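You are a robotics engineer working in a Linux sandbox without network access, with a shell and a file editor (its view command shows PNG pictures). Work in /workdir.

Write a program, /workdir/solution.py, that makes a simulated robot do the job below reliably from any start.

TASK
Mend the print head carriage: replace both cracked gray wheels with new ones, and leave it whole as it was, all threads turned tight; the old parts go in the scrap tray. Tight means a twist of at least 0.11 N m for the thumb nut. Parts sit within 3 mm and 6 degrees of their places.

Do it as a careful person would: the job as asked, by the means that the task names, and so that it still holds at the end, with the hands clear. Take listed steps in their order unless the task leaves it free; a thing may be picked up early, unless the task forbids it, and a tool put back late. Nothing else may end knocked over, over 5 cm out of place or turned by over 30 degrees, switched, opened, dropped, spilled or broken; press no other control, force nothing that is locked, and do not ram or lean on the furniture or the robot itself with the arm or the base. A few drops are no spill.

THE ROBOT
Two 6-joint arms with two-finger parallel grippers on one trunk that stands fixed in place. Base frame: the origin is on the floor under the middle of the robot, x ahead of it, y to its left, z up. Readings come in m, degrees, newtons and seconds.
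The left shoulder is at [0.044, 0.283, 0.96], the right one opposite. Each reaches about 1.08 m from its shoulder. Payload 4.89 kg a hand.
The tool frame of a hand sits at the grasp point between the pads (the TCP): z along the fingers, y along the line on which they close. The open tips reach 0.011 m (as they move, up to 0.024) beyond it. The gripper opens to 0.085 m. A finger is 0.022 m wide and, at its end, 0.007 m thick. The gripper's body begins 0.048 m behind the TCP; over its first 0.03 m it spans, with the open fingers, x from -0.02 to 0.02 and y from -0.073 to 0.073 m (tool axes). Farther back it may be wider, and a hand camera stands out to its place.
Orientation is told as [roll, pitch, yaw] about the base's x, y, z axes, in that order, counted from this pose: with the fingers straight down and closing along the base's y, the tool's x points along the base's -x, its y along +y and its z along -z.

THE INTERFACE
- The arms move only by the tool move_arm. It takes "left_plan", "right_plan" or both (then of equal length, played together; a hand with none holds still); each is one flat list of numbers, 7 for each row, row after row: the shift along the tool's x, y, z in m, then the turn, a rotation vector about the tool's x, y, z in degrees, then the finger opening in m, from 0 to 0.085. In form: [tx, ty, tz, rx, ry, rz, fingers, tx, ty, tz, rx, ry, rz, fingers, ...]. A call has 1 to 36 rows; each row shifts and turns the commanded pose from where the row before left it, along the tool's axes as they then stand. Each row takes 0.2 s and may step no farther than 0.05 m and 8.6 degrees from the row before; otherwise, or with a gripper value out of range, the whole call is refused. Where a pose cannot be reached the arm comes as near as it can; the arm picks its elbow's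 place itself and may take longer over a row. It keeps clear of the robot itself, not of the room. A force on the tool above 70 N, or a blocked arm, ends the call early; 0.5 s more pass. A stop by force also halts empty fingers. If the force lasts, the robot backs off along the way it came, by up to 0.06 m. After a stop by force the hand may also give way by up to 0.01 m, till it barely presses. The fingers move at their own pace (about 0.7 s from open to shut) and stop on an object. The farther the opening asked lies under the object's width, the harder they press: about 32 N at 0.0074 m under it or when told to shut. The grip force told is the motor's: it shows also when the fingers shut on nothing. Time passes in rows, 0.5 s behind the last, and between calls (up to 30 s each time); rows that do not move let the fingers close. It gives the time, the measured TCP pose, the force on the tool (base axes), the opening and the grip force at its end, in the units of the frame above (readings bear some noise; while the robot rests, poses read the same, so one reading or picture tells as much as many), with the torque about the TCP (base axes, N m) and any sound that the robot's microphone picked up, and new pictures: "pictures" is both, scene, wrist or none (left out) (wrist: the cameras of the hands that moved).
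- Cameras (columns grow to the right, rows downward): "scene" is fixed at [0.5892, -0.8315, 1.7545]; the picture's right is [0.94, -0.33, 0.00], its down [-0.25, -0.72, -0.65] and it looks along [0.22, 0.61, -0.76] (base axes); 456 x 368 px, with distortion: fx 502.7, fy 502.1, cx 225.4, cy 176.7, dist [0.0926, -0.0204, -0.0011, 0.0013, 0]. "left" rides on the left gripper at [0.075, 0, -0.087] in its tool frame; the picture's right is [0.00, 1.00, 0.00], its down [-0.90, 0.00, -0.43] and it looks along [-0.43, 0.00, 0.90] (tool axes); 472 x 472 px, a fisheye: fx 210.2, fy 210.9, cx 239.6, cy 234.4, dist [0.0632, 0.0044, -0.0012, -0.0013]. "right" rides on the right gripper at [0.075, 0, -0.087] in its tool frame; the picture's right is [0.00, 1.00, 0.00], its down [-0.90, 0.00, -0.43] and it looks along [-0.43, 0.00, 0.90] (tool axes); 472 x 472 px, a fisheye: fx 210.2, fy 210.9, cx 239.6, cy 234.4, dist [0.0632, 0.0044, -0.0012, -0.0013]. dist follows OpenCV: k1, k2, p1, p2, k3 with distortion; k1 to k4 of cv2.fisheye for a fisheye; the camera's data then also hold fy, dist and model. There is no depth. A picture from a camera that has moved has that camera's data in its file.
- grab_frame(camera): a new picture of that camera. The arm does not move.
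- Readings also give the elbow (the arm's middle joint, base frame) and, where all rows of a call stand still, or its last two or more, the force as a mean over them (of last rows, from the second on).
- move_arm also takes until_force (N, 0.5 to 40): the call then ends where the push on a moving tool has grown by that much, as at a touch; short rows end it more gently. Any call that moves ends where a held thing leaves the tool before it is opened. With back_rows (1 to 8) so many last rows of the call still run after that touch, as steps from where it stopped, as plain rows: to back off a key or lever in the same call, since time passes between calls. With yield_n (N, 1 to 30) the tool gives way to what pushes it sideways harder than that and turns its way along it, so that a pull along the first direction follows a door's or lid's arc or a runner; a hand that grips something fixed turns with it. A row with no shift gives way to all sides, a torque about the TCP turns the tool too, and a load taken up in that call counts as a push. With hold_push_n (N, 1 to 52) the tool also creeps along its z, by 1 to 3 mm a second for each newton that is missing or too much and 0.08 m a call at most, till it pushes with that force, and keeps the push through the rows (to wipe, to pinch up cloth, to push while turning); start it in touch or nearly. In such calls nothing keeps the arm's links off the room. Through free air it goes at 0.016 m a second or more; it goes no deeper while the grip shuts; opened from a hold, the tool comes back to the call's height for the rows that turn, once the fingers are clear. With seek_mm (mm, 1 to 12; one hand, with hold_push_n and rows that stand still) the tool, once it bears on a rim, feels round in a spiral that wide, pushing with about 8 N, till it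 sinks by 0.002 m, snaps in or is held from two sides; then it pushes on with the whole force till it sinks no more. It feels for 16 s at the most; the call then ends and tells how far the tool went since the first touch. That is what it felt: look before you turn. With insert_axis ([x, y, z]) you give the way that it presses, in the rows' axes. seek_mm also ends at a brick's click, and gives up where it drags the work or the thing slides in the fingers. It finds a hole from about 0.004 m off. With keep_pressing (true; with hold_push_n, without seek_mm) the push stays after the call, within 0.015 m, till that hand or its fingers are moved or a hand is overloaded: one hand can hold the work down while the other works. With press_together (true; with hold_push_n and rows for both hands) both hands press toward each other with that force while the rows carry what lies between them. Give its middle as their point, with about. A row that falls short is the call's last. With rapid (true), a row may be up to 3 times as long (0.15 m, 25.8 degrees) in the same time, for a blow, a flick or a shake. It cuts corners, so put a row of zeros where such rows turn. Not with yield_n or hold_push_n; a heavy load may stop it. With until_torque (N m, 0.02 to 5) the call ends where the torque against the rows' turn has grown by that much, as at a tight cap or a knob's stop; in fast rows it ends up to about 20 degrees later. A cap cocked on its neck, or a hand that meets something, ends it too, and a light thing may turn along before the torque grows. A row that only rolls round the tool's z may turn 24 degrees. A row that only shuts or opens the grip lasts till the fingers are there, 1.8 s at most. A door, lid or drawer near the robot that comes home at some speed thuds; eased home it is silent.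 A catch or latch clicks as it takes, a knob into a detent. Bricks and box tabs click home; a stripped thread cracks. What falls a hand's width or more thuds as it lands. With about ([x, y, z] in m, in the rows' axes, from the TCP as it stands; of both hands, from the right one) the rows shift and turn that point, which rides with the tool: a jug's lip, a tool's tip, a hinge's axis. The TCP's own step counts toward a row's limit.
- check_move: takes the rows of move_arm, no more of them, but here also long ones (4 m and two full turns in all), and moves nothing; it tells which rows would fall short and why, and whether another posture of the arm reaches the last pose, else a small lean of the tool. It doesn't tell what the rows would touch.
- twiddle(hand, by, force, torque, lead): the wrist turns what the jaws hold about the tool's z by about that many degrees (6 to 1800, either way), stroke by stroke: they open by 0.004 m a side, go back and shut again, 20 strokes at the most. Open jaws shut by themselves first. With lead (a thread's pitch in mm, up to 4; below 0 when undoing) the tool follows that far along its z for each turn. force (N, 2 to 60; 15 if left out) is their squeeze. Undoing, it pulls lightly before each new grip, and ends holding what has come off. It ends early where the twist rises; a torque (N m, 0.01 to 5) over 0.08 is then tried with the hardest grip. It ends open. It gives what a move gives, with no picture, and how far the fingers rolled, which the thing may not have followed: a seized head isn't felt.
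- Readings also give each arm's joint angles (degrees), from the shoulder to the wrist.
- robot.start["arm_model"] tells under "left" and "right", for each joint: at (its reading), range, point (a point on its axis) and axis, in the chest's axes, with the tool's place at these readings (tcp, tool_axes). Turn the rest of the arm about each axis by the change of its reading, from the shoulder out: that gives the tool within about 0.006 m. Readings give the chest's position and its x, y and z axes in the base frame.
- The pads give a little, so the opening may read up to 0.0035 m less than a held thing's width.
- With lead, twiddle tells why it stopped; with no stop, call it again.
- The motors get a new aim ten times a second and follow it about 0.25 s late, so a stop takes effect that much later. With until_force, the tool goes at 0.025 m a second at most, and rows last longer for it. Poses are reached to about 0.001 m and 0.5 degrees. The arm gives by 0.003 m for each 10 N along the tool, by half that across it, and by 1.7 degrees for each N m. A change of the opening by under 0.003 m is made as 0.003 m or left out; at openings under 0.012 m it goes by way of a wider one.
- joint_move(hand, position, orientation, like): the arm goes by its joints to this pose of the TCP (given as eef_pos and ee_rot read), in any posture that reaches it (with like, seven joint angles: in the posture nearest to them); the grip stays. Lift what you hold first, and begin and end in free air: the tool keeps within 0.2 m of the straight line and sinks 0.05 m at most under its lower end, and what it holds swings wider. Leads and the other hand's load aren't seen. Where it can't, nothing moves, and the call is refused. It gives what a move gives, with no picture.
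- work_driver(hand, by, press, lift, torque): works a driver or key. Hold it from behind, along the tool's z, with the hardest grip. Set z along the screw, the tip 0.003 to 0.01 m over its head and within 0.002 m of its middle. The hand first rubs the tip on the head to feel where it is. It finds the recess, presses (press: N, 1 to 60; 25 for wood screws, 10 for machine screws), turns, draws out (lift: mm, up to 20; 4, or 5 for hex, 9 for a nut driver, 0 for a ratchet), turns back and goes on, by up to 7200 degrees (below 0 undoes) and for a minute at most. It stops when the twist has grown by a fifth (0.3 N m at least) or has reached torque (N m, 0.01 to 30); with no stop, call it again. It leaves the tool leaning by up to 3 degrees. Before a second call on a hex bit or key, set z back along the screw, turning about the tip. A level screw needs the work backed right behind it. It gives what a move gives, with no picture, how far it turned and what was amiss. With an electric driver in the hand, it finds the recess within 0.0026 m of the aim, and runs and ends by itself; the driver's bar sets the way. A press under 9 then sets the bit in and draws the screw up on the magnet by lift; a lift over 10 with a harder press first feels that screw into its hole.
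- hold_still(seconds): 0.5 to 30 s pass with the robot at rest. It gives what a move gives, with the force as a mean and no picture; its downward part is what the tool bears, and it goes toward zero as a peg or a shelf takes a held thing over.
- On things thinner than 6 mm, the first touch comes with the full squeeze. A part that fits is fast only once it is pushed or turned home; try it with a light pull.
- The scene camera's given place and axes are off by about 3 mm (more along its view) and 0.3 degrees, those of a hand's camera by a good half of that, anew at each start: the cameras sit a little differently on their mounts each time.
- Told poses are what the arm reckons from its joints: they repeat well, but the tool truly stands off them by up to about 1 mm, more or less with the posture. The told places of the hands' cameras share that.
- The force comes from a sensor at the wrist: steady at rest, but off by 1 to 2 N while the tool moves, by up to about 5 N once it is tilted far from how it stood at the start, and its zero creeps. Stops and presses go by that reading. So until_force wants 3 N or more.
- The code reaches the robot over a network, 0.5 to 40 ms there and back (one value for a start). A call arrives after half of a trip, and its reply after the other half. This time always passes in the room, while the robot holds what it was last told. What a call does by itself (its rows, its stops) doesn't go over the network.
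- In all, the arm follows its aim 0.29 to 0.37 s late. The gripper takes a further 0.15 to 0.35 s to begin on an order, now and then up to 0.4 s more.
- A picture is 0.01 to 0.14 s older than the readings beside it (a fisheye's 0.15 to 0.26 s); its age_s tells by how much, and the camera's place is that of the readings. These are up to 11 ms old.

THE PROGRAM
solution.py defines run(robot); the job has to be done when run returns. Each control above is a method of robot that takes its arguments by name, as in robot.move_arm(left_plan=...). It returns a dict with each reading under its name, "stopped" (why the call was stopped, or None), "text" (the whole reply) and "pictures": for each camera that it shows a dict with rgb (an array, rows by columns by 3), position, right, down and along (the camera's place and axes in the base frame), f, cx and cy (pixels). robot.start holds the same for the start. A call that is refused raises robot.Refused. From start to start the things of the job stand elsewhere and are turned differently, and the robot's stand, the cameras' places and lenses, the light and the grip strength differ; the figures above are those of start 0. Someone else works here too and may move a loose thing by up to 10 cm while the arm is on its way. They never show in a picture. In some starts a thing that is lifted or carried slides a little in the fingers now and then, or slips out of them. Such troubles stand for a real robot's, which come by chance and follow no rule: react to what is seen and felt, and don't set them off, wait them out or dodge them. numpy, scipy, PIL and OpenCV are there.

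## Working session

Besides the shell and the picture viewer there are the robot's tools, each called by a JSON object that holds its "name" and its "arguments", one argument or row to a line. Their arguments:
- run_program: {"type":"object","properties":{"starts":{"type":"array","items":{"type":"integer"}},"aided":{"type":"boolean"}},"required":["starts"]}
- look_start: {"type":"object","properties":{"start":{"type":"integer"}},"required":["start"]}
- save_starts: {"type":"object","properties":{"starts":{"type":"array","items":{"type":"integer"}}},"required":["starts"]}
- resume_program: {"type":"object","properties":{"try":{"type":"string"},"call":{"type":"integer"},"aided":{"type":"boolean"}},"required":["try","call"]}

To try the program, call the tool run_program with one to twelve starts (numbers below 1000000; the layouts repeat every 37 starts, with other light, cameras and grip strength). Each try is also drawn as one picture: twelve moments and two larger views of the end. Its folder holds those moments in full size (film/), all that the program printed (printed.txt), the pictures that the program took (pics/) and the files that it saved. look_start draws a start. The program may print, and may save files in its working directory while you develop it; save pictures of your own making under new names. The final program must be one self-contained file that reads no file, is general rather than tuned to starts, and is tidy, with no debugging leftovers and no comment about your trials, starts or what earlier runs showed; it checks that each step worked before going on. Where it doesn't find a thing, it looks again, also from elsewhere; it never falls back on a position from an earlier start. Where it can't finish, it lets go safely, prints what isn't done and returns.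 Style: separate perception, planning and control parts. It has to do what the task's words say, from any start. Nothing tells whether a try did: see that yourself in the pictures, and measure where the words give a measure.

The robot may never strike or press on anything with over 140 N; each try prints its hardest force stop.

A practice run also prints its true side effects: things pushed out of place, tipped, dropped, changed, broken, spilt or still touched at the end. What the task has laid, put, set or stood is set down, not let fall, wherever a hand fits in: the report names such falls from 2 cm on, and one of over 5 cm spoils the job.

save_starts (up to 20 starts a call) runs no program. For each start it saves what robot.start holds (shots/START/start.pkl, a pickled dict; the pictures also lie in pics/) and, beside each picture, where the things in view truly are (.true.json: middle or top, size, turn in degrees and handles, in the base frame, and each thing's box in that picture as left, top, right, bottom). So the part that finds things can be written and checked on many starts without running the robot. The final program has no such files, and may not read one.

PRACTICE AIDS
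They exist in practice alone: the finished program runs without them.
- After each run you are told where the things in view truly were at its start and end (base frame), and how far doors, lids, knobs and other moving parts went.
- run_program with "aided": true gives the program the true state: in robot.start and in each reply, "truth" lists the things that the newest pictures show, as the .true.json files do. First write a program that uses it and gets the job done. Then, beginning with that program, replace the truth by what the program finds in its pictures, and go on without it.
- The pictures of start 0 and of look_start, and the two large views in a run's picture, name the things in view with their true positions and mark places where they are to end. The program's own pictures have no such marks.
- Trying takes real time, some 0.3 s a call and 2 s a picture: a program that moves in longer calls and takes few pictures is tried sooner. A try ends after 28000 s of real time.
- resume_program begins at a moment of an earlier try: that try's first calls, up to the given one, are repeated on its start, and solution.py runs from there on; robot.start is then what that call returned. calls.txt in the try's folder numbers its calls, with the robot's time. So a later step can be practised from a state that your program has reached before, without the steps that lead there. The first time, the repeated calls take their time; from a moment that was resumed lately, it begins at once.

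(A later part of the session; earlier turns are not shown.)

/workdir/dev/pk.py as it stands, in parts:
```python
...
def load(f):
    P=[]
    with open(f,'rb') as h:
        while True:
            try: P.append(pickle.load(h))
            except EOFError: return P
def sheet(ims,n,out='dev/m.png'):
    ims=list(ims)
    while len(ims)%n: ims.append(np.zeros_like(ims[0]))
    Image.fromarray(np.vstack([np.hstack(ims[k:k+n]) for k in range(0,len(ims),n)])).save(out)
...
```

```bash
cd /workdir && cat dev/ctl1.py && cat dev/e7.py && cat dev/e8.py
```

```text
@dataclass(frozen=True)
class Kind:
    name: str
    width: float
    hold: float
    seat: float

NUT = Kind("nut", 0.025, 0.0025, 0.049)
PLATE = Kind("plate", 0.014, 0.007, 0.041)
SPACER = Kind("spacer", 0.012, 0.002, 0.030)
WHEEL = Kind("wheel", 0.024, 0.002, 0.019)
TIP = 0.0245
FREE = [(106, 40), (74, 40), (0, 31)]
CAMERA_SIDE = [196, -16, 90]

def orientation(yaw, pitch=0.0, roll=0.0):
    return Rotation.from_euler("xyz", [roll, pitch, yaw], degrees=True).as_matrix() @ np.diag([-1.0, 1.0, -1.0])

class Arm:
    def __init__(self, robot, side):
        self.robot, self.side = robot, side
        self.sign = 1 if side == "left" else -1
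        self.foot = np.array([0.06, 0.42 * self.sign])
        self.reading = robot.start
        self.opening = min(0.085, self.width)
        self.mount = np.zeros(6)
    def read(self, name): return np.array(self.reading[f"{self.side}_{name}"], float)
    @property
    def position(self): return self.read("eef_pos")
    @property
    def width(self): return float(self.read("grip_width"))
    @property
    def wrist(self): return self.read("joint angles")[6]
    @property
    def yaw(self):
        joints = self.read("joint angles")
        rough = joints[6] - joints[0]
        return rough + wrap(self.read("ee_rot")[2] - rough)
    def heading(self, xy):
        v = np.asarray(xy[:2]) - self.foot
        return bearing(v) + self.sign * math.degrees(math.asin(0.134 / np.linalg.norm(v)))
    def pick_yaw(self, xy, yaw, period=180.0, slack=0.0, near=None):
        middle = self.heading(xy)
        options = [middle + wrap(yaw - middle, period) + k * period for k in range(-4, 5)]
        options = [y for y in options if abs(y - middle) <= 170 - slack] or [middle + np.clip(wrap(yaw - middle),-170+slack,170-slack)]
        near = self.yaw if near is None else near
        return min(options, key=lambda y: abs(y - near))
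    def row(self, down=0.0, roll=0.0): return [0.0, 0.0, down, 0.0, 0.0, roll, self.opening]
    def rolls(self, angle, pace=24.0):
        n = max(1, math.ceil(abs(angle) / pace))
        return [self.row(roll=angle / n)] * n
    def play(self, rows, **options):
        for k in range(0, len(rows), 36):
            plan = {f"{self.side}_plan": [float(v) for row in rows[k:k + 36] for v in row]}
            self.reading = self.robot.move_arm(**plan, pictures="none", **options)
            if self.reading["stopped"]: break
        return self.reading["stopped"]
    def move(self, target, yaw=None, pitch=0.0, pace=0.04, still=1, **options):
        start, yaw0 = self.position, self.yaw
        roll0, pitch0, _ = self.read("ee_rot")
        yaw = yaw0 if yaw is None else yaw
        n = max(1, math.ceil(max(np.linalg.norm(target - start) / pace, abs(pitch - pitch0) / 5)))
        if abs(pitch)>1: n=max(n,math.ceil(abs(yaw-yaw0)/6))
        blended = float(np.clip(yaw - yaw0, -6 * n, 6 * n))
        axes, rows = orientation(yaw0, pitch0, roll0), []
        for k in range(1, n + 1):
            following = orientation(yaw0 + blended * k / n, pitch0 + (pitch - pitch0) * k / n, roll0 * (1 - k / n))
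            turn = Rotation.from_matrix(axes.T @ following).as_rotvec(degrees=True)
            rows.append([*(axes.T @ (target - start) / n), *turn, self.opening])
            axes = following
        if abs(yaw - yaw0 - blended)>1e-6: rows += self.rolls(-(yaw - yaw0 - blended))
        return self.play(rows + [self.row()] * still, **options)
    def settle(self, target, yaw=None, pace=0.04):
        yaw = self.yaw if yaw is None else yaw
        for i in range(4):
            self.move(target, yaw, pace=pace)
            err=self.position - target
            if np.abs(err).max() < 0.00016 and np.abs(self.read('ee_rot')[:2]).max()<0.15 and abs(self.yaw-yaw)<0.15: break
        LOG.append(('settle',i+1,np.round(err*1e3,2).tolist()))
    def jaws(self, opening):
        self.opening = max(0.0, opening)
        self.play([self.row()])
    def look(self):
        return View(self.robot.grab_frame(camera=self.side)["pictures"][self.side], self.mount)
LOG=[]
import pickle,time
np.set_printoptions(precision=2,suppress=True,linewidth=200)
class Rec:
    def __init__(s,robot): s.r=robot; s.start=robot.start; s.pics=[]; s.tag=''; s.last=robot.start; s.truth=robot.start.get('truth',[]); s.n=0
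    def move_arm(s,**k):
        s.n+=1; s.last=s.r.move_arm(**k); return s.last
    def grab_frame(s,camera):
        s.n+=1; r=s.r.grab_frame(camera=camera); s.truth=r.get('truth',[]); h=camera if camera!='scene' else 'left'
        with open('pics.pks','ab') as f: pickle.dump(dict(tag=s.tag,side=camera,call=s.n,pos=s.last[h+'_eef_pos'],rot=s.last[h+'_ee_rot'],w=s.last[h+'_grip_width'],pic=r['pictures'][camera],truth=s.truth),f)
        return r
class Exp:
    def __init__(s,robot):
        s.robot=Rec(robot); s.L=Arm(s.robot,'left'); s.R=Arm(s.robot,'right'); s.table=TABLE; s.T0=time.time()
    def say(s,tag,*more):
        A=s.arm;r=A.reading
        print(f'[{s.robot.n} t{r["t"]:.0f} r{time.time()-s.T0:.0f}]',tag,'z%.1f'%((A.position[2]-TABLE-TIP)*1e3),'F',A.read('force'),'T%.2f'%A.read('wrist_torque')[2],'w%.1f'%(A.width*1e3),'gf%.0f'%A.read('grasp_force'),r['stopped'] or '',*more,flush=True)
    def look(s,tag,names=()):
        s.robot.tag=tag; v=s.arm.look()
        if names: print('    truth',[(t['name'][:5],*t['centre'],t['tilt']) for t in s.robot.truth if any(n in t['name'] for n in names)])
        return v
    def tcp(s,xy,h): return np.array([xy[0],xy[1],s.table+h+TIP])
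    def up(s,h=0.075):
        A=s.arm
        if A.position[2]<s.table+h+TIP-0.002: A.move(s.tcp(A.position,h),pace=0.02,still=0)
    def go(s,xy,yaw=None,h=0.075,still=1):
        s.up(h); s.arm.move(s.tcp(xy,h),yaw,still=still)
    def frame(s,k,tag='frame'):
        A=s.arm; xy=s.car.point(STUDS[k] if k is not None else BLOCK)
        yaw=A.pick_yaw(xy,s.car.yaw+(CAMERA_SIDE[k] if k is not None else 270)+180,360)
        s.go(xy,yaw,still=2)
        p,sh=fit_base(s.look(tag),Pose(s.car.xy+s.bias,s.car.yaw)); p.xy=p.xy-s.bias
        print('    frame moved',(p.xy-s.car.xy)*1e3,'%.2f'%(p.yaw-s.car.yaw),'share %.2f'%sh)
        if sh>0.25: s.car=p
        else: raise RuntimeError('lost carriage')
        return s.car.point(STUDS[k] if k is not None else BLOCK)
    def calibrate(s,g):
        A=s.arm; V=[]; m=A.heading(g.xy)
        for y,h in ((0,0.13),(-135,0.075),(-45,0.075),(45,0.075),(135,0.075)):
            s.go(g.xy,m+y,h,still=2); V.append(s.look('cal'))
        s.car,A.mount,s.bias,sh=calibrate(V,g); print('cal',s.car,A.mount*1e3,s.bias*1e3,sh)
    def touch(s,to,force=3,pace=0.002):
        A=s.arm; st=A.move(s.tcp(A.position,to),pace=pace,still=0,until_force=force)
        return A.position[2]-s.table-TIP if st else None
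    def around_nut(s,k,sense,top=0.056):
        A=s.arm; A.opening=0.032; xy=s.frame(k); mid,half=FREE[k]
        yaw=A.pick_yaw(xy,s.car.yaw+mid-90,180,half)
        A.settle(s.tcp(xy,top+0.006),yaw+sense*min(half,30)); A.settle(s.tcp(xy,top-0.0085),pace=0.01)
        return min(half,30)*2
    def break_loose(s,k):
        A=s.arm; arc=s.around_nut(k,-1); s.say('at nut')
        A.jaws(0.0); A.play([A.row(down=0.005)]*2+[A.row()]); s.say('pushed')
        A.play(A.rolls(-arc,10)+[A.row()]*2); s.say('turned')
        A.play([A.row(down=-0.010)]); A.jaws(0.032); s.say('opened')
    def spin(s,k,sense,top,n,push=0.002):
        A=s.arm; s.up(); A.opening=0.010; xy=s.frame(k)
        A.settle(s.tcp(xy,top+0.005),A.heading(xy)+sense*168)
        h=s.touch(top-0.003); s.say('touch',h)
        A.play([A.row(down=-0.003)]); A.settle(s.tcp(xy,h+0.003)); h0=h; tops=[h]; flat=0
        for i in range(n):
            f0=A.read('force')[2]; gap=A.position[2]-s.table-TIP-h
            A.play([A.row(down=gap+push+(0.0004 if sense>0 else -0.0002))]+A.rolls(sense*336)+[A.row()]*2)
            h=A.position[2]-s.table-TIP; tops.append(h)
            s.say('  stroke','dF %.1f'%(A.read('force')[2]-f0),'off',(A.position[:2]-xy)*1e3)
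            flat=flat+1 if abs(tops[-1]-tops[-2])<0.00025 else 0
            if i>=5 and flat>=1 or i==n-1: A.play([A.row(down=-0.006)]); break
            A.play([A.row(down=-push-0.003),A.row()]+A.rolls(-sense*336)+[A.row()]*2)
        print('    tops',np.array(tops)*1e3); return h,h0
    def take_off(s,kind,k,seat=None):
        A=s.arm; A.opening=kind.width+0.008; xy=s.frame(k); seat=kind.seat if seat is None else seat
        yaw=A.pick_yaw(xy,s.car.yaw+(FREE[k][0] if k is not None else 0)-90,180)
        A.settle(s.tcp(xy,0.066),yaw); A.settle(s.tcp(xy,seat+kind.hold),pace=0.01); s.say('around '+kind.name); f0=A.read('force')
        s.look('around '+kind.name)
        A.jaws(kind.width-0.010); s.say('gripped'); s.look('gripped '+kind.name)
        A.move(s.tcp(xy,seat+kind.hold+0.006),pace=0.002,still=3); d=A.read('force')-f0; s.say('lift6','dF',d)
        if d[2]<-1.5:
            A.move(s.tcp(xy,seat+kind.hold),pace=0.002); A.jaws(kind.width+0.008); s.up(); return False
        A.move(s.tcp(xy,0.073+kind.hold),pace=0.005,still=2); s.say('lifted','dF',A.read('force')-f0); s.look('lifted '+kind.name)
        return True
    def set_down(s,kind,xy):
        A=s.arm; s.go(xy,h=0.073+kind.hold); s.say('carried'); s.look('carried '+kind.name)
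        A.move(s.tcp(xy,kind.hold+0.008),pace=0.02); h=s.touch(kind.hold-0.003); s.say('set',h)
        spot=Pose(A.position[:2],A.yaw); A.jaws(kind.width+0.012); s.look('released '+kind.name)
        A.move(s.tcp(xy,0.035),pace=0.02,still=2); s.look('parked '+kind.name); s.up(); return spot
    def pick(s,kind,spot):
        A=s.arm; A.opening=kind.width+0.022; yaw=A.pick_yaw(spot.xy,spot.yaw,360); other=A.pick_yaw(spot.xy,yaw+90,180,near=A.heading(spot.xy))
        s.go(spot.xy,other,still=2); s.look('hover '+kind.name,(kind.name,))
        A.settle(s.tcp(spot.xy,kind.hold),pace=0.02); s.look('around1 '+kind.name)
        A.jaws(kind.width-0.010); s.say('grip1'); p1=A.position
        A.jaws(kind.width+0.022); A.move(s.tcp(spot.xy,0.024),pace=0.02,still=0); A.move(s.tcp(spot.xy,0.024),yaw); A.settle(s.tcp(p1,kind.hold),pace=0.02)
        A.jaws(kind.width-0.010); s.say('grip2',(A.position-p1)*1e3); s.look('picked '+kind.name); s.up(0.073+kind.hold)
    def put_on(s,kind,k,offs=(0,),seek=False):
        A=s.arm
        for off in offs:
            xy=s.frame(k,'insert '+kind.name); a=np.random.rand()*6.28; d=off*1e-3*np.array([math.cos(a),math.sin(a)])
            yaw=A.pick_yaw(xy,s.car.yaw+(FREE[k][0] if k is not None else 0)-90,180) if k is not None else A.pick_yaw(xy,s.car.yaw+s.plate_yaw,360)
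            A.settle(s.tcp(xy+d,STUD_TOP+0.004+kind.hold),yaw); s.look('above '+kind.name)
            h=s.touch(kind.seat+kind.hold-0.003,4,0.003); s.say('INSERT '+kind.name,'off',off,d*1e3,'under %.1f'%((h-kind.hold)*1e3 if h else -1),'seat %.1f'%(kind.seat*1e3))
            ok=h is None or h-kind.hold<kind.seat+0.002
            if not ok and (seek or off==0):
                A.play([A.row()]*2,hold_push_n=8,seek_mm=4); s.say('SEEK',(A.position[:2]-xy)*1e3); print(A.reading['text'][:400])
                A.move(A.position); h=s.touch(kind.seat+kind.hold-0.003,4,0.003); s.say('after seek','under %.1f'%((h-kind.hold)*1e3 if h else -1)); ok=h is None or h-kind.hold<kind.seat+0.002
            if ok:
                s.look('seated '+kind.name); A.jaws(kind.width+0.008); s.up(); s.look('put '+kind.name,(kind.name,)); return
            s.up(0.073+kind.hold)
        raise RuntimeError('not on')
    def tighten(s,k,top):
        A=s.arm; arc=s.around_nut(k,1,top)
        for i in range(12):
            y0=A.yaw; A.jaws(0.0); A.play([A.row(down=0.005)]*2+[A.row()]); s.say('pushed')
            st=A.play(A.rolls(arc,3),until_torque=0.12); s.say('turned','%.1f'%(y0-A.yaw))
            if st:
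                A.play([A.row()]*3); s.say('rest')
                for j in range(3):
                    if abs(A.read('wrist_torque')[2])>0.17: break
                    A.play([A.row(roll=1.5)]+[A.row()]*2); s.say('more','%.1f'%(y0-A.yaw))
            A.play([A.row(down=-max(0,A.read('force')[2])*0.0005)]); s.say('unpushed'); A.jaws(0.032)
            if st: return
            A.move(s.tcp(A.position,top-0.0085),y0)
def run(robot):
    e=Exp(robot); T=robot.start['truth']; car=[t for t in T if t['name']=='print head carriage'][0]; c=np.array(car['centre'][:2])
    A,B=(e.L,e.R) if distance(c,e.L.foot)<distance(c,e.R.foot) else (e.R,e.L); e.arm=A
    B.move(np.array([0.5,0.55*B.sign,1.0]))
    try: job(e,A,c,car)
    except Exception as x:
        import traceback; traceback.print_exc(); print('FAILED',x)
    print(LOG[::6])
def job(e,A,c,car):
    mode=int(round(c[0]*1000))%3
    e.calibrate(Pose(c,car['yaw']))
    T=[]
    e.go(c,A.heading(c),0.19,still=2); e.look('high'); T=e.robot.truth+e.robot.start['truth']
    wheels=[]
    for t in T:
        if t['name']=='roller wheel' and t['centre'][2]<0.75 and all(distance(t['centre'],w)>0.02 for w in wheels): wheels.append(np.array(t['centre'][:2]))
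    obs=[(c,0.125)]+[(w,0.06) for w in wheels]+[(np.array((t.get('centre') or t['top'])[:2]),0.125) for t in T if 'tray' in t['name']]
    def spot(r):
        G=[c+[dx,dy] for dx in np.arange(-0.06 if c[0]>0.76 else -0.02 if c[0]>0.72 else 0.0,0.03,0.01) for dy in np.arange(-0.45,0.45,0.01)]
        G=[g for g in G if distance(g,A.foot)<0.885 and -0.3<g[1]<0.56 and all(distance(g,o)>q+r for o,q in obs)]
        g=min(G,key=lambda g:distance(g,c)); obs.append((g,0.055+r)); return g
    ps=spot(0.025); nuts=[]
    for k in range(3):
        e.break_loose(k); top=0.056
        for a in range(3):
            h,h0=e.spin(k,-1,top,9 if a==0 else 3,0.002 if a==0 else 0.003)
            if k==0 and a==0: print('table felt',h0-0.0562)
            top=h
            if e.take_off(NUT,k,h-0.012): break
        else: raise RuntimeError('nut stays')
        nuts.append(e.set_down(NUT,spot(0)))
    assert e.take_off(PLATE,None); e.plate_yaw=A.yaw-e.car.yaw; plate=e.set_down(PLATE,ps); sp=[];old=[]
    for k in range(2): assert e.take_off(SPACER,k); sp.append(e.set_down(SPACER,spot(0)))
    for k in range(2): assert e.take_off(WHEEL,k); old.append(e.set_down(WHEEL,spot(0)))
    for p in (ps,sp[0].xy,old[0].xy):
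        A.opening=0.085; e.go(p,A.heading(p),0.14,still=2); e.look('all parked')
    offs=[(1.5,1.0,0.6,0),(0.8,0.4,0),(2.0,0)][mode]; seek=mode==2; print('MODE',mode)
    for k in range(2):
        w=old[k]
        if k<len(wheels) and distance(wheels[k],A.foot)<0.895:
            e.go(wheels[k],A.heading(wheels[k]),0.14,still=2); e.look('find wheel')
            ts=[np.array(t['centre'][:2]) for t in e.robot.truth if t['name']=='roller wheel' and t['centre'][2]<0.75 and distance(t['centre'],A.foot)<0.895]
            if ts: w=Pose(min(ts,key=lambda p:distance(p,wheels[k])),A.heading(wheels[k]))
        e.pick(WHEEL,w); e.put_on(WHEEL,k,offs if k else (0,0),seek)
    for k in range(2): e.pick(SPACER,sp[k]); e.put_on(SPACER,k,offs if k else (0,0),seek)
    e.pick(PLATE,plate); e.put_on(PLATE,None,offs if mode==1 else (0,0),seek)
    for k in range(3):
        e.pick(NUT,nuts[k]); e.put_on(NUT,k,offs if k==1 else (0,0),seek)
        h,h0=e.spin(k,1,0.061,9); e.tighten(k,h); e.frame(k)
    e.break_loose(2); e.tighten(2,0.056); e.frame(2); e.look('end',('nut','plate','spacer','wheel'))
    e.go(c,A.heading(c),0.19)
import pickle,time
np.set_printoptions(precision=2,suppress=True,linewidth=200)
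class Rec:
    def __init__(s,robot): s.r=robot; s.start=robot.start; s.pics=[]; s.tag=''; s.last=robot.start; s.truth=robot.start.get('truth',[]); s.n=0
    def move_arm(s,**k):
        s.n+=1; s.last=s.r.move_arm(**k); return s.last
    def grab_frame(s,camera):
        s.n+=1; r=s.r.grab_frame(camera=camera); s.truth=r.get('truth',[]); h=camera if camera!='scene' else 'left'
        with open('pics.pks','ab') as f: pickle.dump(dict(tag=s.tag,side=camera,call=s.n,pos=s.last[h+'_eef_pos'],rot=s.last[h+'_ee_rot'],w=s.last[h+'_grip_width'],pic=r['pictures'][camera],truth=s.truth),f)
        return r
class Exp:
    def __init__(s,robot):
        s.robot=Rec(robot); s.L=Arm(s.robot,'left'); s.R=Arm(s.robot,'right'); s.table=TABLE; s.T0=time.time()
    def say(s,tag,*more):
        A=s.arm;r=A.reading
        print(f'[{s.robot.n} t{r["t"]:.0f} r{time.time()-s.T0:.0f}]',tag,'z%.1f'%((A.position[2]-TABLE-TIP)*1e3),'F',A.read('force'),'T%.2f'%A.read('wrist_torque')[2],'w%.1f'%(A.width*1e3),'gf%.0f'%A.read('grasp_force'),r['stopped'] or '',*more,flush=True)
    def look(s,tag,names=()):
        s.robot.tag=tag; v=s.arm.look()
        if names: print('    truth',[(t['name'][:5],*t['centre'],t['tilt']) for t in s.robot.truth if any(n in t['name'] for n in names)])
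        return v
    def tcp(s,xy,h): return np.array([xy[0],xy[1],s.table+h+TIP])
    def up(s,h=0.075):
        A=s.arm
        if A.position[2]<s.table+h+TIP-0.002: A.move(s.tcp(A.position,h),pace=0.02,still=0)
    def go(s,xy,yaw=None,h=0.075,still=1):
        s.up(h); s.arm.move(s.tcp(xy,h),yaw,still=still)
    def frame(s,k,tag='frame'):
        A=s.arm; xy=s.car.point(STUDS[k] if k is not None else BLOCK)
        yaw=A.pick_yaw(xy,s.car.yaw+(CAMERA_SIDE[k] if k is not None else 270)+180,360)
        s.go(xy,yaw,still=2)
        p,sh=fit_base(s.look(tag),Pose(s.car.xy+s.bias,s.car.yaw)); p.xy=p.xy-s.bias
        print('    frame moved',(p.xy-s.car.xy)*1e3,'%.2f'%(p.yaw-s.car.yaw),'share %.2f'%sh)
        if sh>0.25: s.car=p
        else: raise RuntimeError('lost carriage')
        return s.car.point(STUDS[k] if k is not None else BLOCK)
    def calibrate(s,g):
        A=s.arm; V=[]; m=A.heading(g.xy)
        for y,h in ((0,0.13),(-135,0.075),(-45,0.075),(45,0.075),(135,0.075)):
            s.go(g.xy,m+y,h,still=2); V.append(s.look('cal'))
        s.car,A.mount,s.bias,sh=calibrate(V,g); print('cal',s.car,A.mount*1e3,s.bias*1e3,sh)
    def touch(s,to,force=3,pace=0.002):
        A=s.arm; st=A.move(s.tcp(A.position,to),pace=pace,still=0,until_force=force)
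        return A.position[2]-s.table-TIP if st else None
    def around_nut(s,k,sense,top=0.056):
        A=s.arm; A.opening=0.032; xy=s.frame(k); mid,half=FREE[k]
        yaw=A.pick_yaw(xy,s.car.yaw+mid-90,180,half)
        A.settle(s.tcp(xy,top+0.006),yaw+sense*min(half,30)); A.settle(s.tcp(xy,top-0.0085),pace=0.01)
        return min(half,30)*2
    def break_loose(s,k):
        A=s.arm; arc=s.around_nut(k,-1); s.say('at nut')
        A.jaws(0.0); A.play([A.row(down=0.005)]*2+[A.row()]); s.say('pushed')
        A.play(A.rolls(-arc,10)+[A.row()]*2); s.say('turned')
        A.play([A.row(down=-0.010)]); A.jaws(0.032); s.say('opened')
    def spin(s,k,sense,top,n,push=0.002):
        A=s.arm; s.up(); A.opening=0.010; xy=s.frame(k)
        A.settle(s.tcp(xy,top+0.005),A.heading(xy)+sense*168)
        h=s.touch(top-0.003); s.say('touch',h)
        A.play([A.row(down=-0.003)]); A.settle(s.tcp(xy,h+0.003)); h0=h; tops=[h]; flat=0
        for i in range(n):
            f0=A.read('force')[2]; gap=A.position[2]-s.table-TIP-h
            A.play([A.row(down=gap+push+(0.0004 if sense>0 else -0.0002))]+A.rolls(sense*336)+[A.row()]*2)
            h=A.position[2]-s.table-TIP; tops.append(h)
            s.say('  stroke','dF %.1f'%(A.read('force')[2]-f0),'off',(A.position[:2]-xy)*1e3)
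            flat=flat+1 if abs(tops[-1]-tops[-2])<0.00025 else 0
            if i>=5 and flat>=1 or i==n-1: A.play([A.row(down=-0.006)]); break
            A.play([A.row(down=-push-0.003),A.row()]+A.rolls(-sense*336)+[A.row()]*2)
        print('    tops',np.array(tops)*1e3); return h,h0
    def take_off(s,kind,k,seat=None):
        A=s.arm; A.opening=kind.width+0.008; xy=s.frame(k); seat=kind.seat if seat is None else seat
        yaw=A.pick_yaw(xy,s.car.yaw+(FREE[k][0] if k is not None else 0)-90,180)
        A.settle(s.tcp(xy,0.066),yaw); A.settle(s.tcp(xy,seat+kind.hold),pace=0.01); s.say('around '+kind.name); f0=A.read('force')
        s.look('around '+kind.name)
        A.jaws(kind.width-0.010); s.say('gripped'); s.look('gripped '+kind.name)
        A.move(s.tcp(xy,seat+kind.hold+0.006),pace=0.002,still=3); d=A.read('force')-f0; s.say('lift6','dF',d)
        if d[2]<-1.5:
            A.move(s.tcp(xy,seat+kind.hold),pace=0.002); A.jaws(kind.width+0.008); s.up(); return False
        A.move(s.tcp(xy,0.073+kind.hold),pace=0.005,still=2); s.say('lifted','dF',A.read('force')-f0); s.look('lifted '+kind.name)
        return True
    def set_down(s,kind,xy):
        A=s.arm; s.go(xy,h=0.073+kind.hold); s.say('carried'); s.look('carried '+kind.name)
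        A.move(s.tcp(xy,kind.hold+0.008),pace=0.02); h=s.touch(kind.hold-0.003); s.say('set',h)
        spot=Pose(A.position[:2],A.yaw); A.jaws(kind.width+0.012); s.look('released '+kind.name)
        A.move(s.tcp(xy,0.035),pace=0.02,still=2); s.look('parked '+kind.name); s.up(); return spot
    def pick(s,kind,spot):
        A=s.arm; A.opening=kind.width+0.022; yaw=A.pick_yaw(spot.xy,spot.yaw,360); other=A.pick_yaw(spot.xy,yaw+90,180,near=A.heading(spot.xy))
        s.go(spot.xy,other,still=2); s.look('hover '+kind.name,(kind.name,))
        A.settle(s.tcp(spot.xy,kind.hold),pace=0.02); s.look('around1 '+kind.name)
        A.jaws(kind.width-0.010); s.say('grip1'); p1=A.position
        A.jaws(kind.width+0.022); A.move(s.tcp(spot.xy,0.024),pace=0.02,still=0); A.move(s.tcp(spot.xy,0.024),yaw); A.settle(s.tcp(p1,kind.hold),pace=0.02)
        A.jaws(kind.width-0.010); s.say('grip2',(A.position-p1)*1e3); s.look('picked '+kind.name); s.up(0.073+kind.hold)
    def put_on(s,kind,k,offs=(0,),seek=False):
        A=s.arm
        for off in offs:
            xy=s.frame(k,'insert '+kind.name); a=np.random.rand()*6.28; d=off*1e-3*np.array([math.cos(a),math.sin(a)])
            yaw=A.pick_yaw(xy,s.car.yaw+(FREE[k][0] if k is not None else 0)-90,180) if k is not None else A.pick_yaw(xy,s.car.yaw+s.plate_yaw,360)
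            A.settle(s.tcp(xy+d,STUD_TOP+0.004+kind.hold),yaw); s.look('above '+kind.name)
            h=s.touch(kind.seat+kind.hold-0.003,4,0.003); s.say('INSERT '+kind.name,'off',off,d*1e3,'under %.1f'%((h-kind.hold)*1e3 if h else -1),'seat %.1f'%(kind.seat*1e3))
            ok=h is None or h-kind.hold<kind.seat+0.002
            if not ok and (seek or off==0):
                A.play([A.row()]*2,hold_push_n=8,seek_mm=4); s.say('SEEK',(A.position[:2]-xy)*1e3); print(A.reading['text'][:400])
                A.move(A.position); h=s.touch(kind.seat+kind.hold-0.003,4,0.003); s.say('after seek','under %.1f'%((h-kind.hold)*1e3 if h else -1)); ok=h is None or h-kind.hold<kind.seat+0.002
            if ok:
                s.look('seated '+kind.name); A.jaws(kind.width+0.008); s.up(); s.look('put '+kind.name,(kind.name,)); return
            s.up(0.073+kind.hold)
        raise RuntimeError('not on')
    def tighten(s,k,top):
        A=s.arm; arc=s.around_nut(k,1,top)
        for i in range(12):
            y0=A.yaw; A.jaws(0.0); A.play([A.row(down=0.005)]*2+[A.row()]); s.say('pushed')
            st=A.play(A.rolls(arc,3),until_torque=0.12); s.say('turned','%.1f'%(y0-A.yaw))
            if st:
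                A.play([A.row()]*3); s.say('rest')
                for j in range(3):
                    if abs(A.read('wrist_torque')[2])>0.17: break
                    A.play([A.row(roll=1.5)]+[A.row()]*2); s.say('more','%.1f'%(y0-A.yaw))
            A.play([A.row(down=-max(0,A.read('force')[2])*0.0005)]); s.say('unpushed'); A.jaws(0.032)
            if st: return
            A.move(s.tcp(A.position,top-0.0085),y0)
def run(robot):
    e=Exp(robot); T=robot.start['truth']; car=[t for t in T if t['name']=='print head carriage'][0]; c=np.array(car['centre'][:2])
    A,B=(e.L,e.R) if distance(c,e.L.foot)<distance(c,e.R.foot) else (e.R,e.L); e.arm=A
    B.move(np.array([0.5,0.55*B.sign,1.0]))
    try: job(e,A,c,car)
    except Exception as x:
        import traceback; traceback.print_exc(); print('FAILED',x)
    print(LOG[::6])

def job(e,A,c,car):
    if c[1]>0.243 and c[0]>0.78: return noise(e,A,c)
    e.calibrate(Pose(c,car['yaw']))
    for k in range(3):
        arc=e.around_nut(k,-1); A.jaws(0.0); e.say('grip')
        A.play([A.row(down=0.004)]*2+[A.row()]*2); e.say('pushed'); y0=A.yaw; o=[]
        for d in [-1]*6+[-2]*4+[-4]*3+[4]*3+[2]*4+[1]*10:
            A.play([A.row(roll=d)]+[A.row()]*2); o.append('%.1f:%.2f'%(A.yaw-y0,A.read('wrist_torque')[2]))
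        print(' '.join(o)); e.say('end'); A.play([A.row(down=-0.008)]); A.jaws(0.032); e.up(); e.frame(k)
        arc=e.around_nut(k,-1); A.jaws(0.0); e.say('grip')
        A.play([A.row(down=0.004)]*2+[A.row()]*2); y0=A.yaw; o=[]
        for d in [-1]*8+[-2]*3:
            A.play([A.row(roll=d)]+[A.row()]*2); o.append('%.1f:%.2f'%(A.yaw-y0,A.read('wrist_torque')[2]))
        print(' '.join(o)); e.say('end'); A.play([A.row(down=-0.008)]); A.jaws(0.032); e.up(); e.frame(k)
def noise(e,A,c):
    A.move(e.tcp(c,0.12),A.heading(c)); p0=A.position; g=A.opening
    def test(name,plans,**k):
        o=[]
        for rows in plans:
            A.play([[*r,g] for r in rows],**k); o.append(np.r_[(A.position-p0)*1e3,A.read('ee_rot')[:2],A.yaw-A.heading(c)])
        print(name); print(np.array(o).T)
    z=[0]*6; D=lambda d:[0,0,d,0,0,0]; X=lambda d:[0,d,0,0,0,0]; Rz=lambda d:[0,0,0,0,0,d]
    test('zero',[[z]]*5)
    test('0.1mm',[[X(1e-4)],[X(-1e-4)]]*5)
    test('0.5mm',[[X(5e-4)],[X(-5e-4)]]*5)
    test('2mm z',[[D(2e-3)],[D(-2e-3)]]*5)
    test('2mm z + 3 still',[[D(2e-3),z,z,z],[D(-2e-3),z,z,z]]*5)
    test('there and back 10',[[D(1e-2),D(-1e-2),z]]*8)
    test('roll 1',[[Rz(1),z],[Rz(-1),z]]*4)
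    test('roll 48',[[Rz(24),Rz(24),z],[Rz(-24),Rz(-24),z]]*4)
    test('until',[[D(2e-3),z],[D(-2e-3),z]]*4,until_force=5)
    test('0.01mm',[[X(1e-5)],[X(-1e-5)]]*4)
    test('hold',[[z]]*2,yield_n=10)
```

```bash
cd /workdir && cat dev/pk.py dev/show.py dev/t5.py dev/t6.py dev/t4.py; cat shots/0/pics/*scene*.true.json | head -80; ls shots/0/pics
```

```text
import pickle,sys,numpy as np,cv2
from PIL import Image
def load(f):
    P=[]
    with open(f,'rb') as h:
        while True:
            try: P.append(pickle.load(h))
            except EOFError: return P
def sheet(ims,n,out='dev/m.png'):
    ims=list(ims)
    while len(ims)%n: ims.append(np.zeros_like(ims[0]))
    Image.fromarray(np.vstack([np.hstack(ims[k:k+n]) for k in range(0,len(ims),n)])).save(out)
def crop(p,box=(160,150,320,310),sc=2):
    im=cv2.resize(p['pic']['rgb'][box[1]:box[3],box[0]:box[2]],None,fx=sc,fy=sc,interpolation=cv2.INTER_CUBIC)
    cv2.putText(im,f"{p['call']} {p['tag']}",(3,14),0,0.45,(255,255,0),1); return im
import pickle,sys,numpy as np,cv2
from PIL import Image
f=sys.argv[1]; idx=[int(a) for a in sys.argv[2].split(',')] if len(sys.argv)>2 else None
P=pickle.load(open(f,'rb'))
if idx is None:
    for i,p in enumerate(P): print(i,p['tag'],p.get('pos'),p.get('rot'),p.get('w'))
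else:
    sc=float(sys.argv[3]) if len(sys.argv)>3 else 1
    ims=[cv2.resize(np.pad(P[i]['pic']['rgb'],((0,472-P[i]['pic']['rgb'].shape[0]),(0,472-P[i]['pic']['rgb'].shape[1]),(0,0))),None,fx=sc,fy=sc,interpolation=cv2.INTER_CUBIC) for i in idx]
    n=min(len(ims),3 if sc<=1.3 else 2)
    while len(ims)%n: ims.append(np.zeros_like(ims[0]))
    Image.fromarray(np.vstack([np.hstack(ims[k:k+n]) for k in range(0,len(ims),n)])).save('dev/m.png')
import sys; sys.path.insert(0,'dev')
from pk import *
exec(open('src/a_head.py').read()+open('src/b_see.py').read()+open('src/c_find.py').read())
def vis(p):
    rgb=p.view.sample(p.view.project(at_height(p.xy,0.007))).clip(0,255).astype(np.uint8)
    o=rgb.copy(); o[p.gray]=(255,0,255); o[p.red]=(255,0,0); o[p.blue]=(0,0,255); o[p.bare]=o[p.bare]//2+np.uint8([0,90,0]); o[~p.seen]//=4
    return rgb,o
if __name__=='__main__':
    ims=[]
    for st,i in ((0,1),(1,3),(3,1),(27,2),(31,3),(32,1),(9,0),(20,3)):
        q=[p for p in pickle.load(open(f'runs/008_start{st}/pics.pkl','rb')) if p['tag']=='survey'][i]
        v=View(q['pic'],np.zeros(6),q['w']); p=Patch(v,v.place[:2]+[0.03,0],0.3,cell=0.0015); ims.append(vis(p)[1])
    sheet(ims,4)
import sys; sys.path.insert(0,'dev')
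from t5 import *
ims=[]
for st in (0,1,3,5,9,12,19,20,27,31,32):
    Q=[p for p in pickle.load(open(f'runs/008_start{st}/pics.pkl','rb')) if p['tag']=='survey']
    row=[]
    for q in Q[1::2]:
        v=View(q['pic'],np.zeros(6),q['w'])
        xs=np.arange(0.50,0.80,0.02); o=[]
        for x in xs:
            g=np.stack(np.meshgrid(np.arange(x-0.005,x+0.005,0.002),v.place[1]+np.arange(-0.15,0.15,0.002),indexing='ij'),-1)
            c=cv2.blur(v.sample(v.project(at_height(g,0))),(5,5))[2]
            y=(2*c[:,1]-c[:,0]-c[:,2])/(c[:,0]-c[:,2]+10)
            o.append('%3d/%3d'%tuple(np.percentile(y,[10,90])*100))
        print(st,' '.join(o[:13]))
import pickle,time
exec(open('src/a_head.py').read()+open('src/b_see.py').read())
np.set_printoptions(precision=2,suppress=True,linewidth=200)
for st in (0,1,3,5,9,12,19,20,27,31,32):
    P=[p for p in pickle.load(open(f'runs/008_start{st}/pics.pkl','rb')) if p['tag']=='cal']
    car=[t for t in P[0]['truth'] if t['name']=='print head carriage'][0]
    g=Pose(np.array(car['centre'][:2])+[0.002,-0.002],car['yaw']+3)
    t=time.time()
    V=[View(p['pic'],np.zeros(6)) for p in P]
    pose,m,b,sh=calibrate([V[i] for i in (0,1,3,4,7)],g)
    pose2,m2,b2,sh2=calibrate(V,g)
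    print(st,(pose.xy-car['centre'][:2])*1e3,round(pose.yaw-car['yaw'],2),'m',m[:3]*1e3,np.degrees(m[3:]),'b',b*1e3,round(sh,2),'| all',(pose2.xy-pose.xy)*1e3,m2[:3]*1e3,round(time.time()-t,1))
    o=[]
    for v in V:
        v.remount(m);q,s=fit_base(v,g);o.append([*(q.xy-b-pose.xy)*1e3,q.yaw-pose.yaw,s])
    print(np.array(o).T)
{"time_s": 0.0, "things": [{"name": "print head carriage", "centre": [0.835, -0.085, 0.769], "size": [0.1, 0.086, 0.058], "yaw": -93.0, "tilt": 0, "foot_top_z": [0.74, 0.798], "box": [196, 177, 238, 220]}, {"name": "roller wheel", "centre": [0.754, 0.113, 0.745], "size": [0.024, 0.024, 0.011], "yaw": -133.0, "tilt": 0, "foot_top_z": [0.74, 0.751], "box": [161, 150, 170, 159]}, {"name": "roller wheel", "centre": [0.866, 0.218, 0.745], "size": [0.024, 0.024, 0.011], "yaw": 111.0, "tilt": 0, "foot_top_z": [0.74, 0.751], "box": [189, 117, 197, 124]}, {"name": "roller wheel", "centre": [0.815, -0.084, 0.764], "size": [0.024, 0.024, 0.011], "yaw": -93.0, "tilt": 0, "foot_top_z": [0.759, 0.77], "box": [204, 196, 213, 202]}, {"name": "front plate", "centre": [0.835, -0.085, 0.79], "size": [0.073, 0.058, 0.019], "yaw": -93.0, "tilt": 0, "foot_top_z": [0.781, 0.8], "box": [207, 182, 230, 201]}, {"name": "thumb nut", "centre": [0.857, -0.058, 0.79], "size": [0.026, 0.026, 0.012], "yaw": -93.0, "tilt": 0, "foot_top_z": [0.784, 0.796], "box": [216, 174, 226, 184]}, {"name": "thumb nut", "centre": [0.854, -0.114, 0.79], "size": [0.026, 0.026, 0.012], "yaw": -93.0, "tilt": 0, "foot_top_z": [0.784, 0.796], "box": [222, 191, 233, 201]}, {"name": "thumb nut", "centre": [0.815, -0.084, 0.79], "size": [0.026, 0.026, 0.012], "yaw": -93.0, "tilt": 0, "foot_top_z": [0.784, 0.796], "box": [203, 186, 214, 196]}, {"name": "cracked gray wheel", "centre": [0.857, -0.058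, 0.764], "size": [0.024, 0.024, 0.011], "yaw": -93.0, "tilt": 0, "foot_top_z": [0.759, 0.77]}, {"name": "cracked gray wheel", "centre": [0.854, -0.114, 0.764], "size": [0.024, 0.024, 0.011], "yaw": -93.0, "tilt": 0, "foot_top_z": [0.759, 0.77], "box": [222, 200, 232, 207]}, {"name": "scrap tray inside", "top": [0.84, -0.24, 0.744], "size": [0.1, 0.075], "yaw": -90.0}, {"name": "scrap tray", "centre": [0.84, -0.24, 0.751], "size": [0.11, 0.085, 0.022], "yaw": -90.0, "tilt": 0, "foot_top_z": [0.74, 0.762], "box": [216, 223, 265, 274]}]}000_left.json
000_left.png
000_left.true.json
000_right.json
000_right.png
000_right.true.json
000_scene.json
000_scene.png
000_scene.true.json
```

View /workdir/start0/pics/000_scene.png

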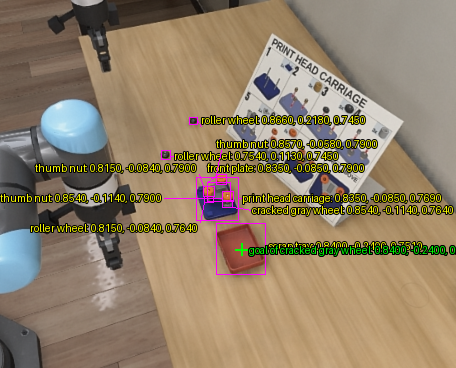

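```bash
cd /workdir && cat > dev/lay.py <<'EOF'
import json,glob,numpy as np
def things(st):
    T=[]
    for f in glob.glob(f'shots/{st}/pics/*.true.json'):
        for t in json.load(open(f))['things']:
            p=t.get('centre') or t.get('top')
            if not any(t['name']==u['name'] and np.allclose(p,u.get('centre') or u.get('top'),atol=0.003) for u in T): T.append(t)
    return T
if __name__=='__main__':
    L=np.array([0.06,0.42]);R=np.array([0.06,-0.42])
    for st in range(37):
        T=things(st)
        def f(t):
            p=np.array((t.get('centre') or t['top'])[:2]); return '(%.2f,%.2f|L%.2f R%.2f)'%(*p,np.linalg.norm(p-L),np.linalg.norm(p-R))
        c=[t for t in T if t['name']=='print head carriage']
        print(st,'C',[f(t)+' y%d'%t['yaw'] for t in c],'W',*[f(t) for t in T if t['name']=='roller wheel' and t['centre'][2]<0.75],'T',*[f(t) for t in T if t['name']=='scrap tray'],{t['name'] for t in T}-{'print head carriage','roller wheel','scrap tray','scrap tray inside','front plate','thumb nut','cracked gray wheel'} or '')
EOF
python3 dev/lay.py; cat runs/010_start3/printed.txt | head -40
```

```text
0 C ['(0.83,-0.09|L0.93 R0.84) y-93'] W (0.75,0.11|L0.76 R0.88) (0.87,0.22|L0.83 R1.03) T (0.84,-0.24|L1.02 R0.80) 
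1 C ['(0.78,0.24|L0.74 R0.97) y-67'] W (0.64,0.28|L0.60 R0.91) (0.82,0.38|L0.77 R1.11) T {'aluminum spacer', 'brass spacer'}
2 C ['(0.74,0.28|L0.70 R0.98) y-96'] W (0.88,0.08|L0.89 R0.96) (0.90,0.24|L0.86 R1.07) T (0.77,0.10|L0.78 R0.88) 
3 C ['(0.66,0.13|L0.67 R0.81) y-61'] W (0.81,0.27|L0.77 R1.02) (0.63,0.40|L0.57 R1.00) T (0.79,-0.14|L0.92 R0.78) {'aluminum spacer', 'brass spacer'}
4 C ['(0.90,0.20|L0.87 R1.04) y-97'] W (0.76,0.28|L0.72 R0.99) (0.82,0.29|L0.77 R1.04) T (0.76,0.17|L0.74 R0.91) 
5 C ['(0.79,0.12|L0.78 R0.91) y-155'] W (0.89,0.51|L0.83 R1.24) (0.75,0.41|L0.69 R1.08) T {'aluminum spacer', 'brass spacer'}
6 C ['(0.82,0.06|L0.85 R0.90) y-112'] W (0.92,0.34|L0.86 R1.14) (0.89,0.21|L0.86 R1.04) T {'aluminum spacer', 'brass spacer'}
7 C ['(0.68,0.25|L0.65 R0.92) y-87'] W (0.77,0.35|L0.71 R1.05) (0.80,0.45|L0.74 R1.14) T (0.79,-0.04|L0.86 R0.82) 
8 C ['(0.76,0.11|L0.77 R0.88) y-86'] W (0.79,0.28|L0.74 R1.01) (0.83,0.32|L0.78 R1.07) T {'aluminum spacer'}
9 C ['(0.79,0.24|L0.75 R0.98) y-44'] W (0.69,0.08|L0.72 R0.81) (0.77,0.38|L0.71 R1.07) T (0.79,-0.09|L0.89 R0.80) {'aluminum spacer', 'brass spacer'}
10 C ['(0.82,0.07|L0.84 R0.91) y-69'] W (0.98,0.25|L0.93 R1.14) (0.87,0.21|L0.84 R1.03) T (0.89,-0.19|L1.03 R0.86) {'aluminum spacer', 'brass spacer'}
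11 C ['(0.71,-0.09|L0.83 R0.73) y-162'] W (0.77,0.16|L0.75 R0.91) (0.87,0.05|L0.89 R0.94) T {'aluminum spacer', 'brass spacer'}
12 C ['(0.78,0.47|L0.72 R1.14) y-75'] W (0.66,0.19|L0.65 R0.86) (0.64,-0.01|L0.72 R0.71) T 
13 C ['(0.68,0.20|L0.65 R0.88) y-25'] W (0.75,0.05|L0.78 R0.83) (0.78,0.46|L0.72 R1.14) T (0.79,-0.09|L0.89 R0.80) {'aluminum spacer'}
14 C ['(0.73,0.01|L0.79 R0.79) y-23'] W (0.77,0.32|L0.72 R1.02) (0.88,0.25|L0.84 R1.06) T (0.87,0.05|L0.89 R0.94) {'aluminum spacer', 'brass spacer'}
15 C ['(0.76,-0.04|L0.84 R0.80) y-43'] W (0.86,0.18|L0.84 R1.00) (0.94,0.16|L0.92 R1.06) T {'aluminum spacer', 'brass spacer'}
16 C ['(0.77,0.07|L0.79 R0.87) y-98'] W (0.92,0.17|L0.90 R1.05) (0.73,0.28|L0.68 R0.97) T 
17 C ['(0.90,0.36|L0.84 R1.15) y-128'] W (0.80,0.36|L0.75 R1.08) (0.83,0.48|L0.78 R1.19) T {'aluminum spacer', 'brass spacer'}
18 C ['(0.86,0.17|L0.84 R0.99) y-93'] W (0.76,0.35|L0.70 R1.04) (0.97,0.21|L0.93 R1.11) T (0.89,-0.09|L0.97 R0.89) 
19 C ['(0.89,0.47|L0.83 R1.21) y-113'] W (0.96,0.33|L0.91 R1.17) (0.81,0.12|L0.80 R0.92) T {'aluminum spacer', 'brass spacer'}
20 C ['(0.83,0.18|L0.81 R0.98) y-117'] W (1.00,-0.04|L1.05 R1.02) (0.91,0.34|L0.86 R1.14) T {'aluminum spacer'}
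21 C ['(0.79,0.26|L0.75 R0.99) y-110'] W (0.66,0.17|L0.65 R0.84) (0.82,0.03|L0.86 R0.89) T (0.71,0.05|L0.75 R0.80) {'aluminum spacer'}
22 C ['(0.86,0.22|L0.82 R1.02) y-52'] W (0.97,0.42|L0.91 R1.23) (0.91,0.45|L0.85 R1.22) T {'aluminum spacer', 'brass spacer'}
23 C ['(0.85,0.17|L0.83 R0.99) y-72'] W (0.96,0.39|L0.90 R1.21) (0.98,0.16|L0.95 R1.09) T {'aluminum spacer', 'brass spacer'}
24 C ['(0.84,0.08|L0.85 R0.93) y-133'] W (0.81,0.33|L0.75 R1.06) (0.83,0.46|L0.78 R1.17) T (0.84,-0.09|L0.93 R0.85) {'aluminum spacer'}
25 C ['(0.73,0.06|L0.76 R0.82) y-101'] W (0.94,0.17|L0.91 R1.06) (0.91,0.10|L0.91 R0.99) T (0.90,-0.04|L0.96 R0.92) {'aluminum spacer', 'brass spacer'}
26 C ['(0.79,0.37|L0.73 R1.08) y-109'] W (0.78,0.22|L0.75 R0.96) (0.91,0.10|L0.91 R1.00) T {'aluminum spacer', 'brass spacer'}
27 C ['(0.85,0.03|L0.88 R0.91) y-7'] W (0.81,0.30|L0.76 R1.04) (0.91,0.26|L0.86 R1.08) T 
28 C ['(0.81,0.00|L0.86 R0.86) y-53'] W (0.78,0.27|L0.73 R1.00) (0.90,0.38|L0.84 R1.16) T {'aluminum spacer', 'brass spacer'}
29 C ['(0.83,0.14|L0.82 R0.95) y-6'] W (0.80,0.24|L0.76 R0.99) (0.92,0.24|L0.88 R1.09) T (0.84,-0.04|L0.91 R0.87) 
30 C ['(0.68,0.23|L0.65 R0.90) y-115'] W (0.80,0.31|L0.74 R1.03) (0.68,0.47|L0.63 R1.09) T {'aluminum spacer', 'brass spacer'}
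31 C ['(0.68,0.08|L0.71 R0.79) y-114'] W (0.80,0.21|L0.77 R0.97) (0.65,0.26|L0.61 R0.90) T (0.79,-0.14|L0.92 R0.78) {'aluminum spacer', 'brass spacer'}
32 C ['(0.74,0.31|L0.69 R1.00) y-133'] W (0.64,0.05|L0.69 R0.75) (0.78,0.21|L0.75 R0.96) T (0.78,0.04|L0.82 R0.86) 
33 C ['(0.76,0.07|L0.78 R0.86) y-84'] W (0.90,0.30|L0.85 R1.11) (0.88,0.42|L0.82 R1.17) T (0.84,-0.09|L0.93 R0.85) 
34 C ['(0.77,0.23|L0.73 R0.96) y-57'] W (0.86,0.04|L0.88 R0.92) (0.92,0.19|L0.89 R1.05) T (0.89,-0.14|L1.00 R0.88) 
35 C ['(0.91,0.13|L0.90 R1.01) y-123'] W (0.90,0.29|L0.85 R1.09) (0.94,0.37|L0.88 R1.19) T (0.81,-0.01|L0.87 R0.86) {'aluminum spacer'}
36 C ['(0.73,-0.01|L0.80 R0.78) y-45'] W (0.79,0.11|L0.79 R0.90) (0.92,0.31|L0.87 R1.13) T (0.84,-0.24|L1.02 R0.80) {'aluminum spacer'}
cal Pose(xy=array([0.66, 0.13]), yaw=np.float64(-60.90095749892527)) [ 0.95  1.05  1.12 -1.84  2.33  0.61] [0.17 0.12] 0.8832831476485884
    frame moved [ 0.03 -0.22] 0.05 share 0.71
[22 t28 r26] grip z46.7 F [ 0.2  0.1 -0.1] T0.00 w25.3 gf25 
[23 t30 r37] pushed z46.6 F [-3.5  1.5 16.3] T-0.01 w25.3 gf25 
0.7:-0.12 1.7:-0.15 2.9:-0.18 3.6:-0.16 4.9:-0.17 5.5:-0.17 7.8:-0.15 9.6:-0.18 11.9:-0.16 13.7:-0.13 17.9:-0.13 22.0:-0.10 26.1:-0.07 22.3:0.09 18.5:0.12 14.4:0.13 12.5:0.16 10.4:0.16 8.7:0.15 6.4:0.17 5.4:0.13 4.7:0.17 3.5:0.16 2.5:0.18 1.8:0.16 0.5:0.17 -0.6:0.18 -1.3:0.18 -2.5:0.15 -3.2:0.16
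[53 t68 r368] end z45.2 F [ 0.4  2.3 11.2] T0.16 w25.3 gf25 
    frame moved [0.43 0.2 ] -3.08 share 0.71
    frame moved [0.05 0.17] 0.12 share 0.70
[69 t86 r396] grip z47.9 F [-0.4 -0.3 -0.6] T0.01 w25.3 gf24 
0.5:-0.11 1.4:-0.15 2.2:-0.16 3.4:-0.17 4.5:-0.20 5.1:-0.19 6.4:-0.16 7.0:-0.17 9.4:-0.19 11.5:-0.15 13.2:-0.15
[81 t102 r514] end z47.0 F [-0.9  1.7 14. ] T-0.15 w25.3 gf25 
    frame moved [-0.69 -0.83] 2.38 share 0.72
    frame moved [-0.19 -0.01] -0.16 share 0.63
[97 t120 r536] grip z48.2 F [0.4 0.2 0.4] T0.00 w25.3 gf25 
[98 t121 r547] pushed z48.1 F [-3.8  1.5 17.6] T-0.01 w25.3 gf25 
0.7:-0.10 1.7:-0.09 2.4:-0.18 3.5:-0.16 4.7:-0.20 5.4:-0.16 7.5:-0.17 9.7:-0.19 11.3:-0.18 13.6:-0.16 17.6:-0.15 21.6:-0.11 25.8:-0.09 22.2:0.09 18.0:0.05 14.3:0.13 12.2:0.15 10.5:0.16 8.2:0.07 6.4:0.15 5.2:0.19 4.3:0.17 3.6:0.16 2.2:0.17 1.5:0.14 0.2:0.16 -0.6:0.17 -1.6:0.15 -2.8:0.19 -3.6:0.12
[128 t159 r836] end z45.2 F [ 1.8 -0.9 12.2] T0.12 w25.3 gf25 
    frame moved [-3.04  0.87] -2.82 share 0.64
    frame moved [-0.06  0.1 ] 0.07 share 0.65
[144 t177 r868] grip z48.5 F [ 0.6 -0.1  0.6] T0.00 w25.3 gf25 
0.9:-0.08 1.7:-0.11 2.8:-0.14 3.7:-0.16 4.9:-0.19 5.6:-0.17 6.8:-0.16 7.7:-0.19 9.4:-0.18 11.7:-0.19 13.8:-0.17
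[156 t192 r990] end z46.8 F [ 0.5 -0.8 14.8] T-0.17 w25.3 gf25 
    frame moved [0.11 0.14] 2.42 share 0.66
    frame moved [ 0.02 -0.06] 0.13 share 0.71
[170 t209 r1017] grip z47.5 F [0.5 0.2 0.4] T0.00 w25.9 gf25 
[171 t210 r1029] pushed z47.3 F [-3.9  1.7 18. ] T0.01 w25.9 gf25 
0.9:-0.06 1.8:-0.08 2.6:-0.13 3.7:-0.11 4.7:-0.07 5.6:-0.10 7.8:-0.10 9.8:-0.05 11.6:-0.10 13.9:-0.16 17.7:-0.18 21.7:-0.18 25.6:-0.16 22.3:0.16 18.6:0.17 14.3:0.17 12.6:0.20 10.4:0.17 8.3:0.21 6.4:0.19 5.3:0.21 4.3:0.21 3.6:0.18 2.4:0.18 1.3:0.18 0.3:0.21 -0.3:0.17 -1.5:0.21 -2.6:0.17 -3.7:0.19
[201 t248 r1319] end z44.2 F [ 0.   0.5 11. ] T0.19 w25.3 gf25 
    frame moved [ 0.08 -4.59] -16.00 share 0.71
    frame moved [0.34 0.11] -0.08 share 0.70
[217 t268 r1350] grip z47.0 F [0.7 0.7 0.8] T0.00 w25.9 gf25 
0.6:-0.06 1.4:-0.11 2.2:-0.12 3.6:-0.11 4.4:-0.12 5.5:-0.11 6.6:-0.10 7.6:-0.09 9.5:-0.10 11.5:-0.10 13.3:-0.17
[229 t284 r1465] end z44.2 F [ 0.8 -1.1 10.1] T-0.17 w25.3 gf24 
    frame moved [-1.67  1.42] 0.86 share 0.70
[('settle', 4, [-0.34, 0.06, 0.6]), ('settle', 4, [0.05, -0.43, -0.4])]
```

```bash
cd /workdir && python3 - <<'EOF'
import sys; sys.path.insert(0,'dev')
from pk import *
ims=[np.array(Image.open(f'shots/{s}/pics/000_scene.png').convert('RGB')) for s in range(37)]
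ims=[cv2.resize(i,(304,245),interpolation=cv2.INTER_AREA) for i in ims]
for k,i in enumerate(ims): cv2.putText(i,str(k),(3,20),0,0.7,(255,255,0),2)
sheet(ims[:20],5)
EOF
```

```text
(no output)
```

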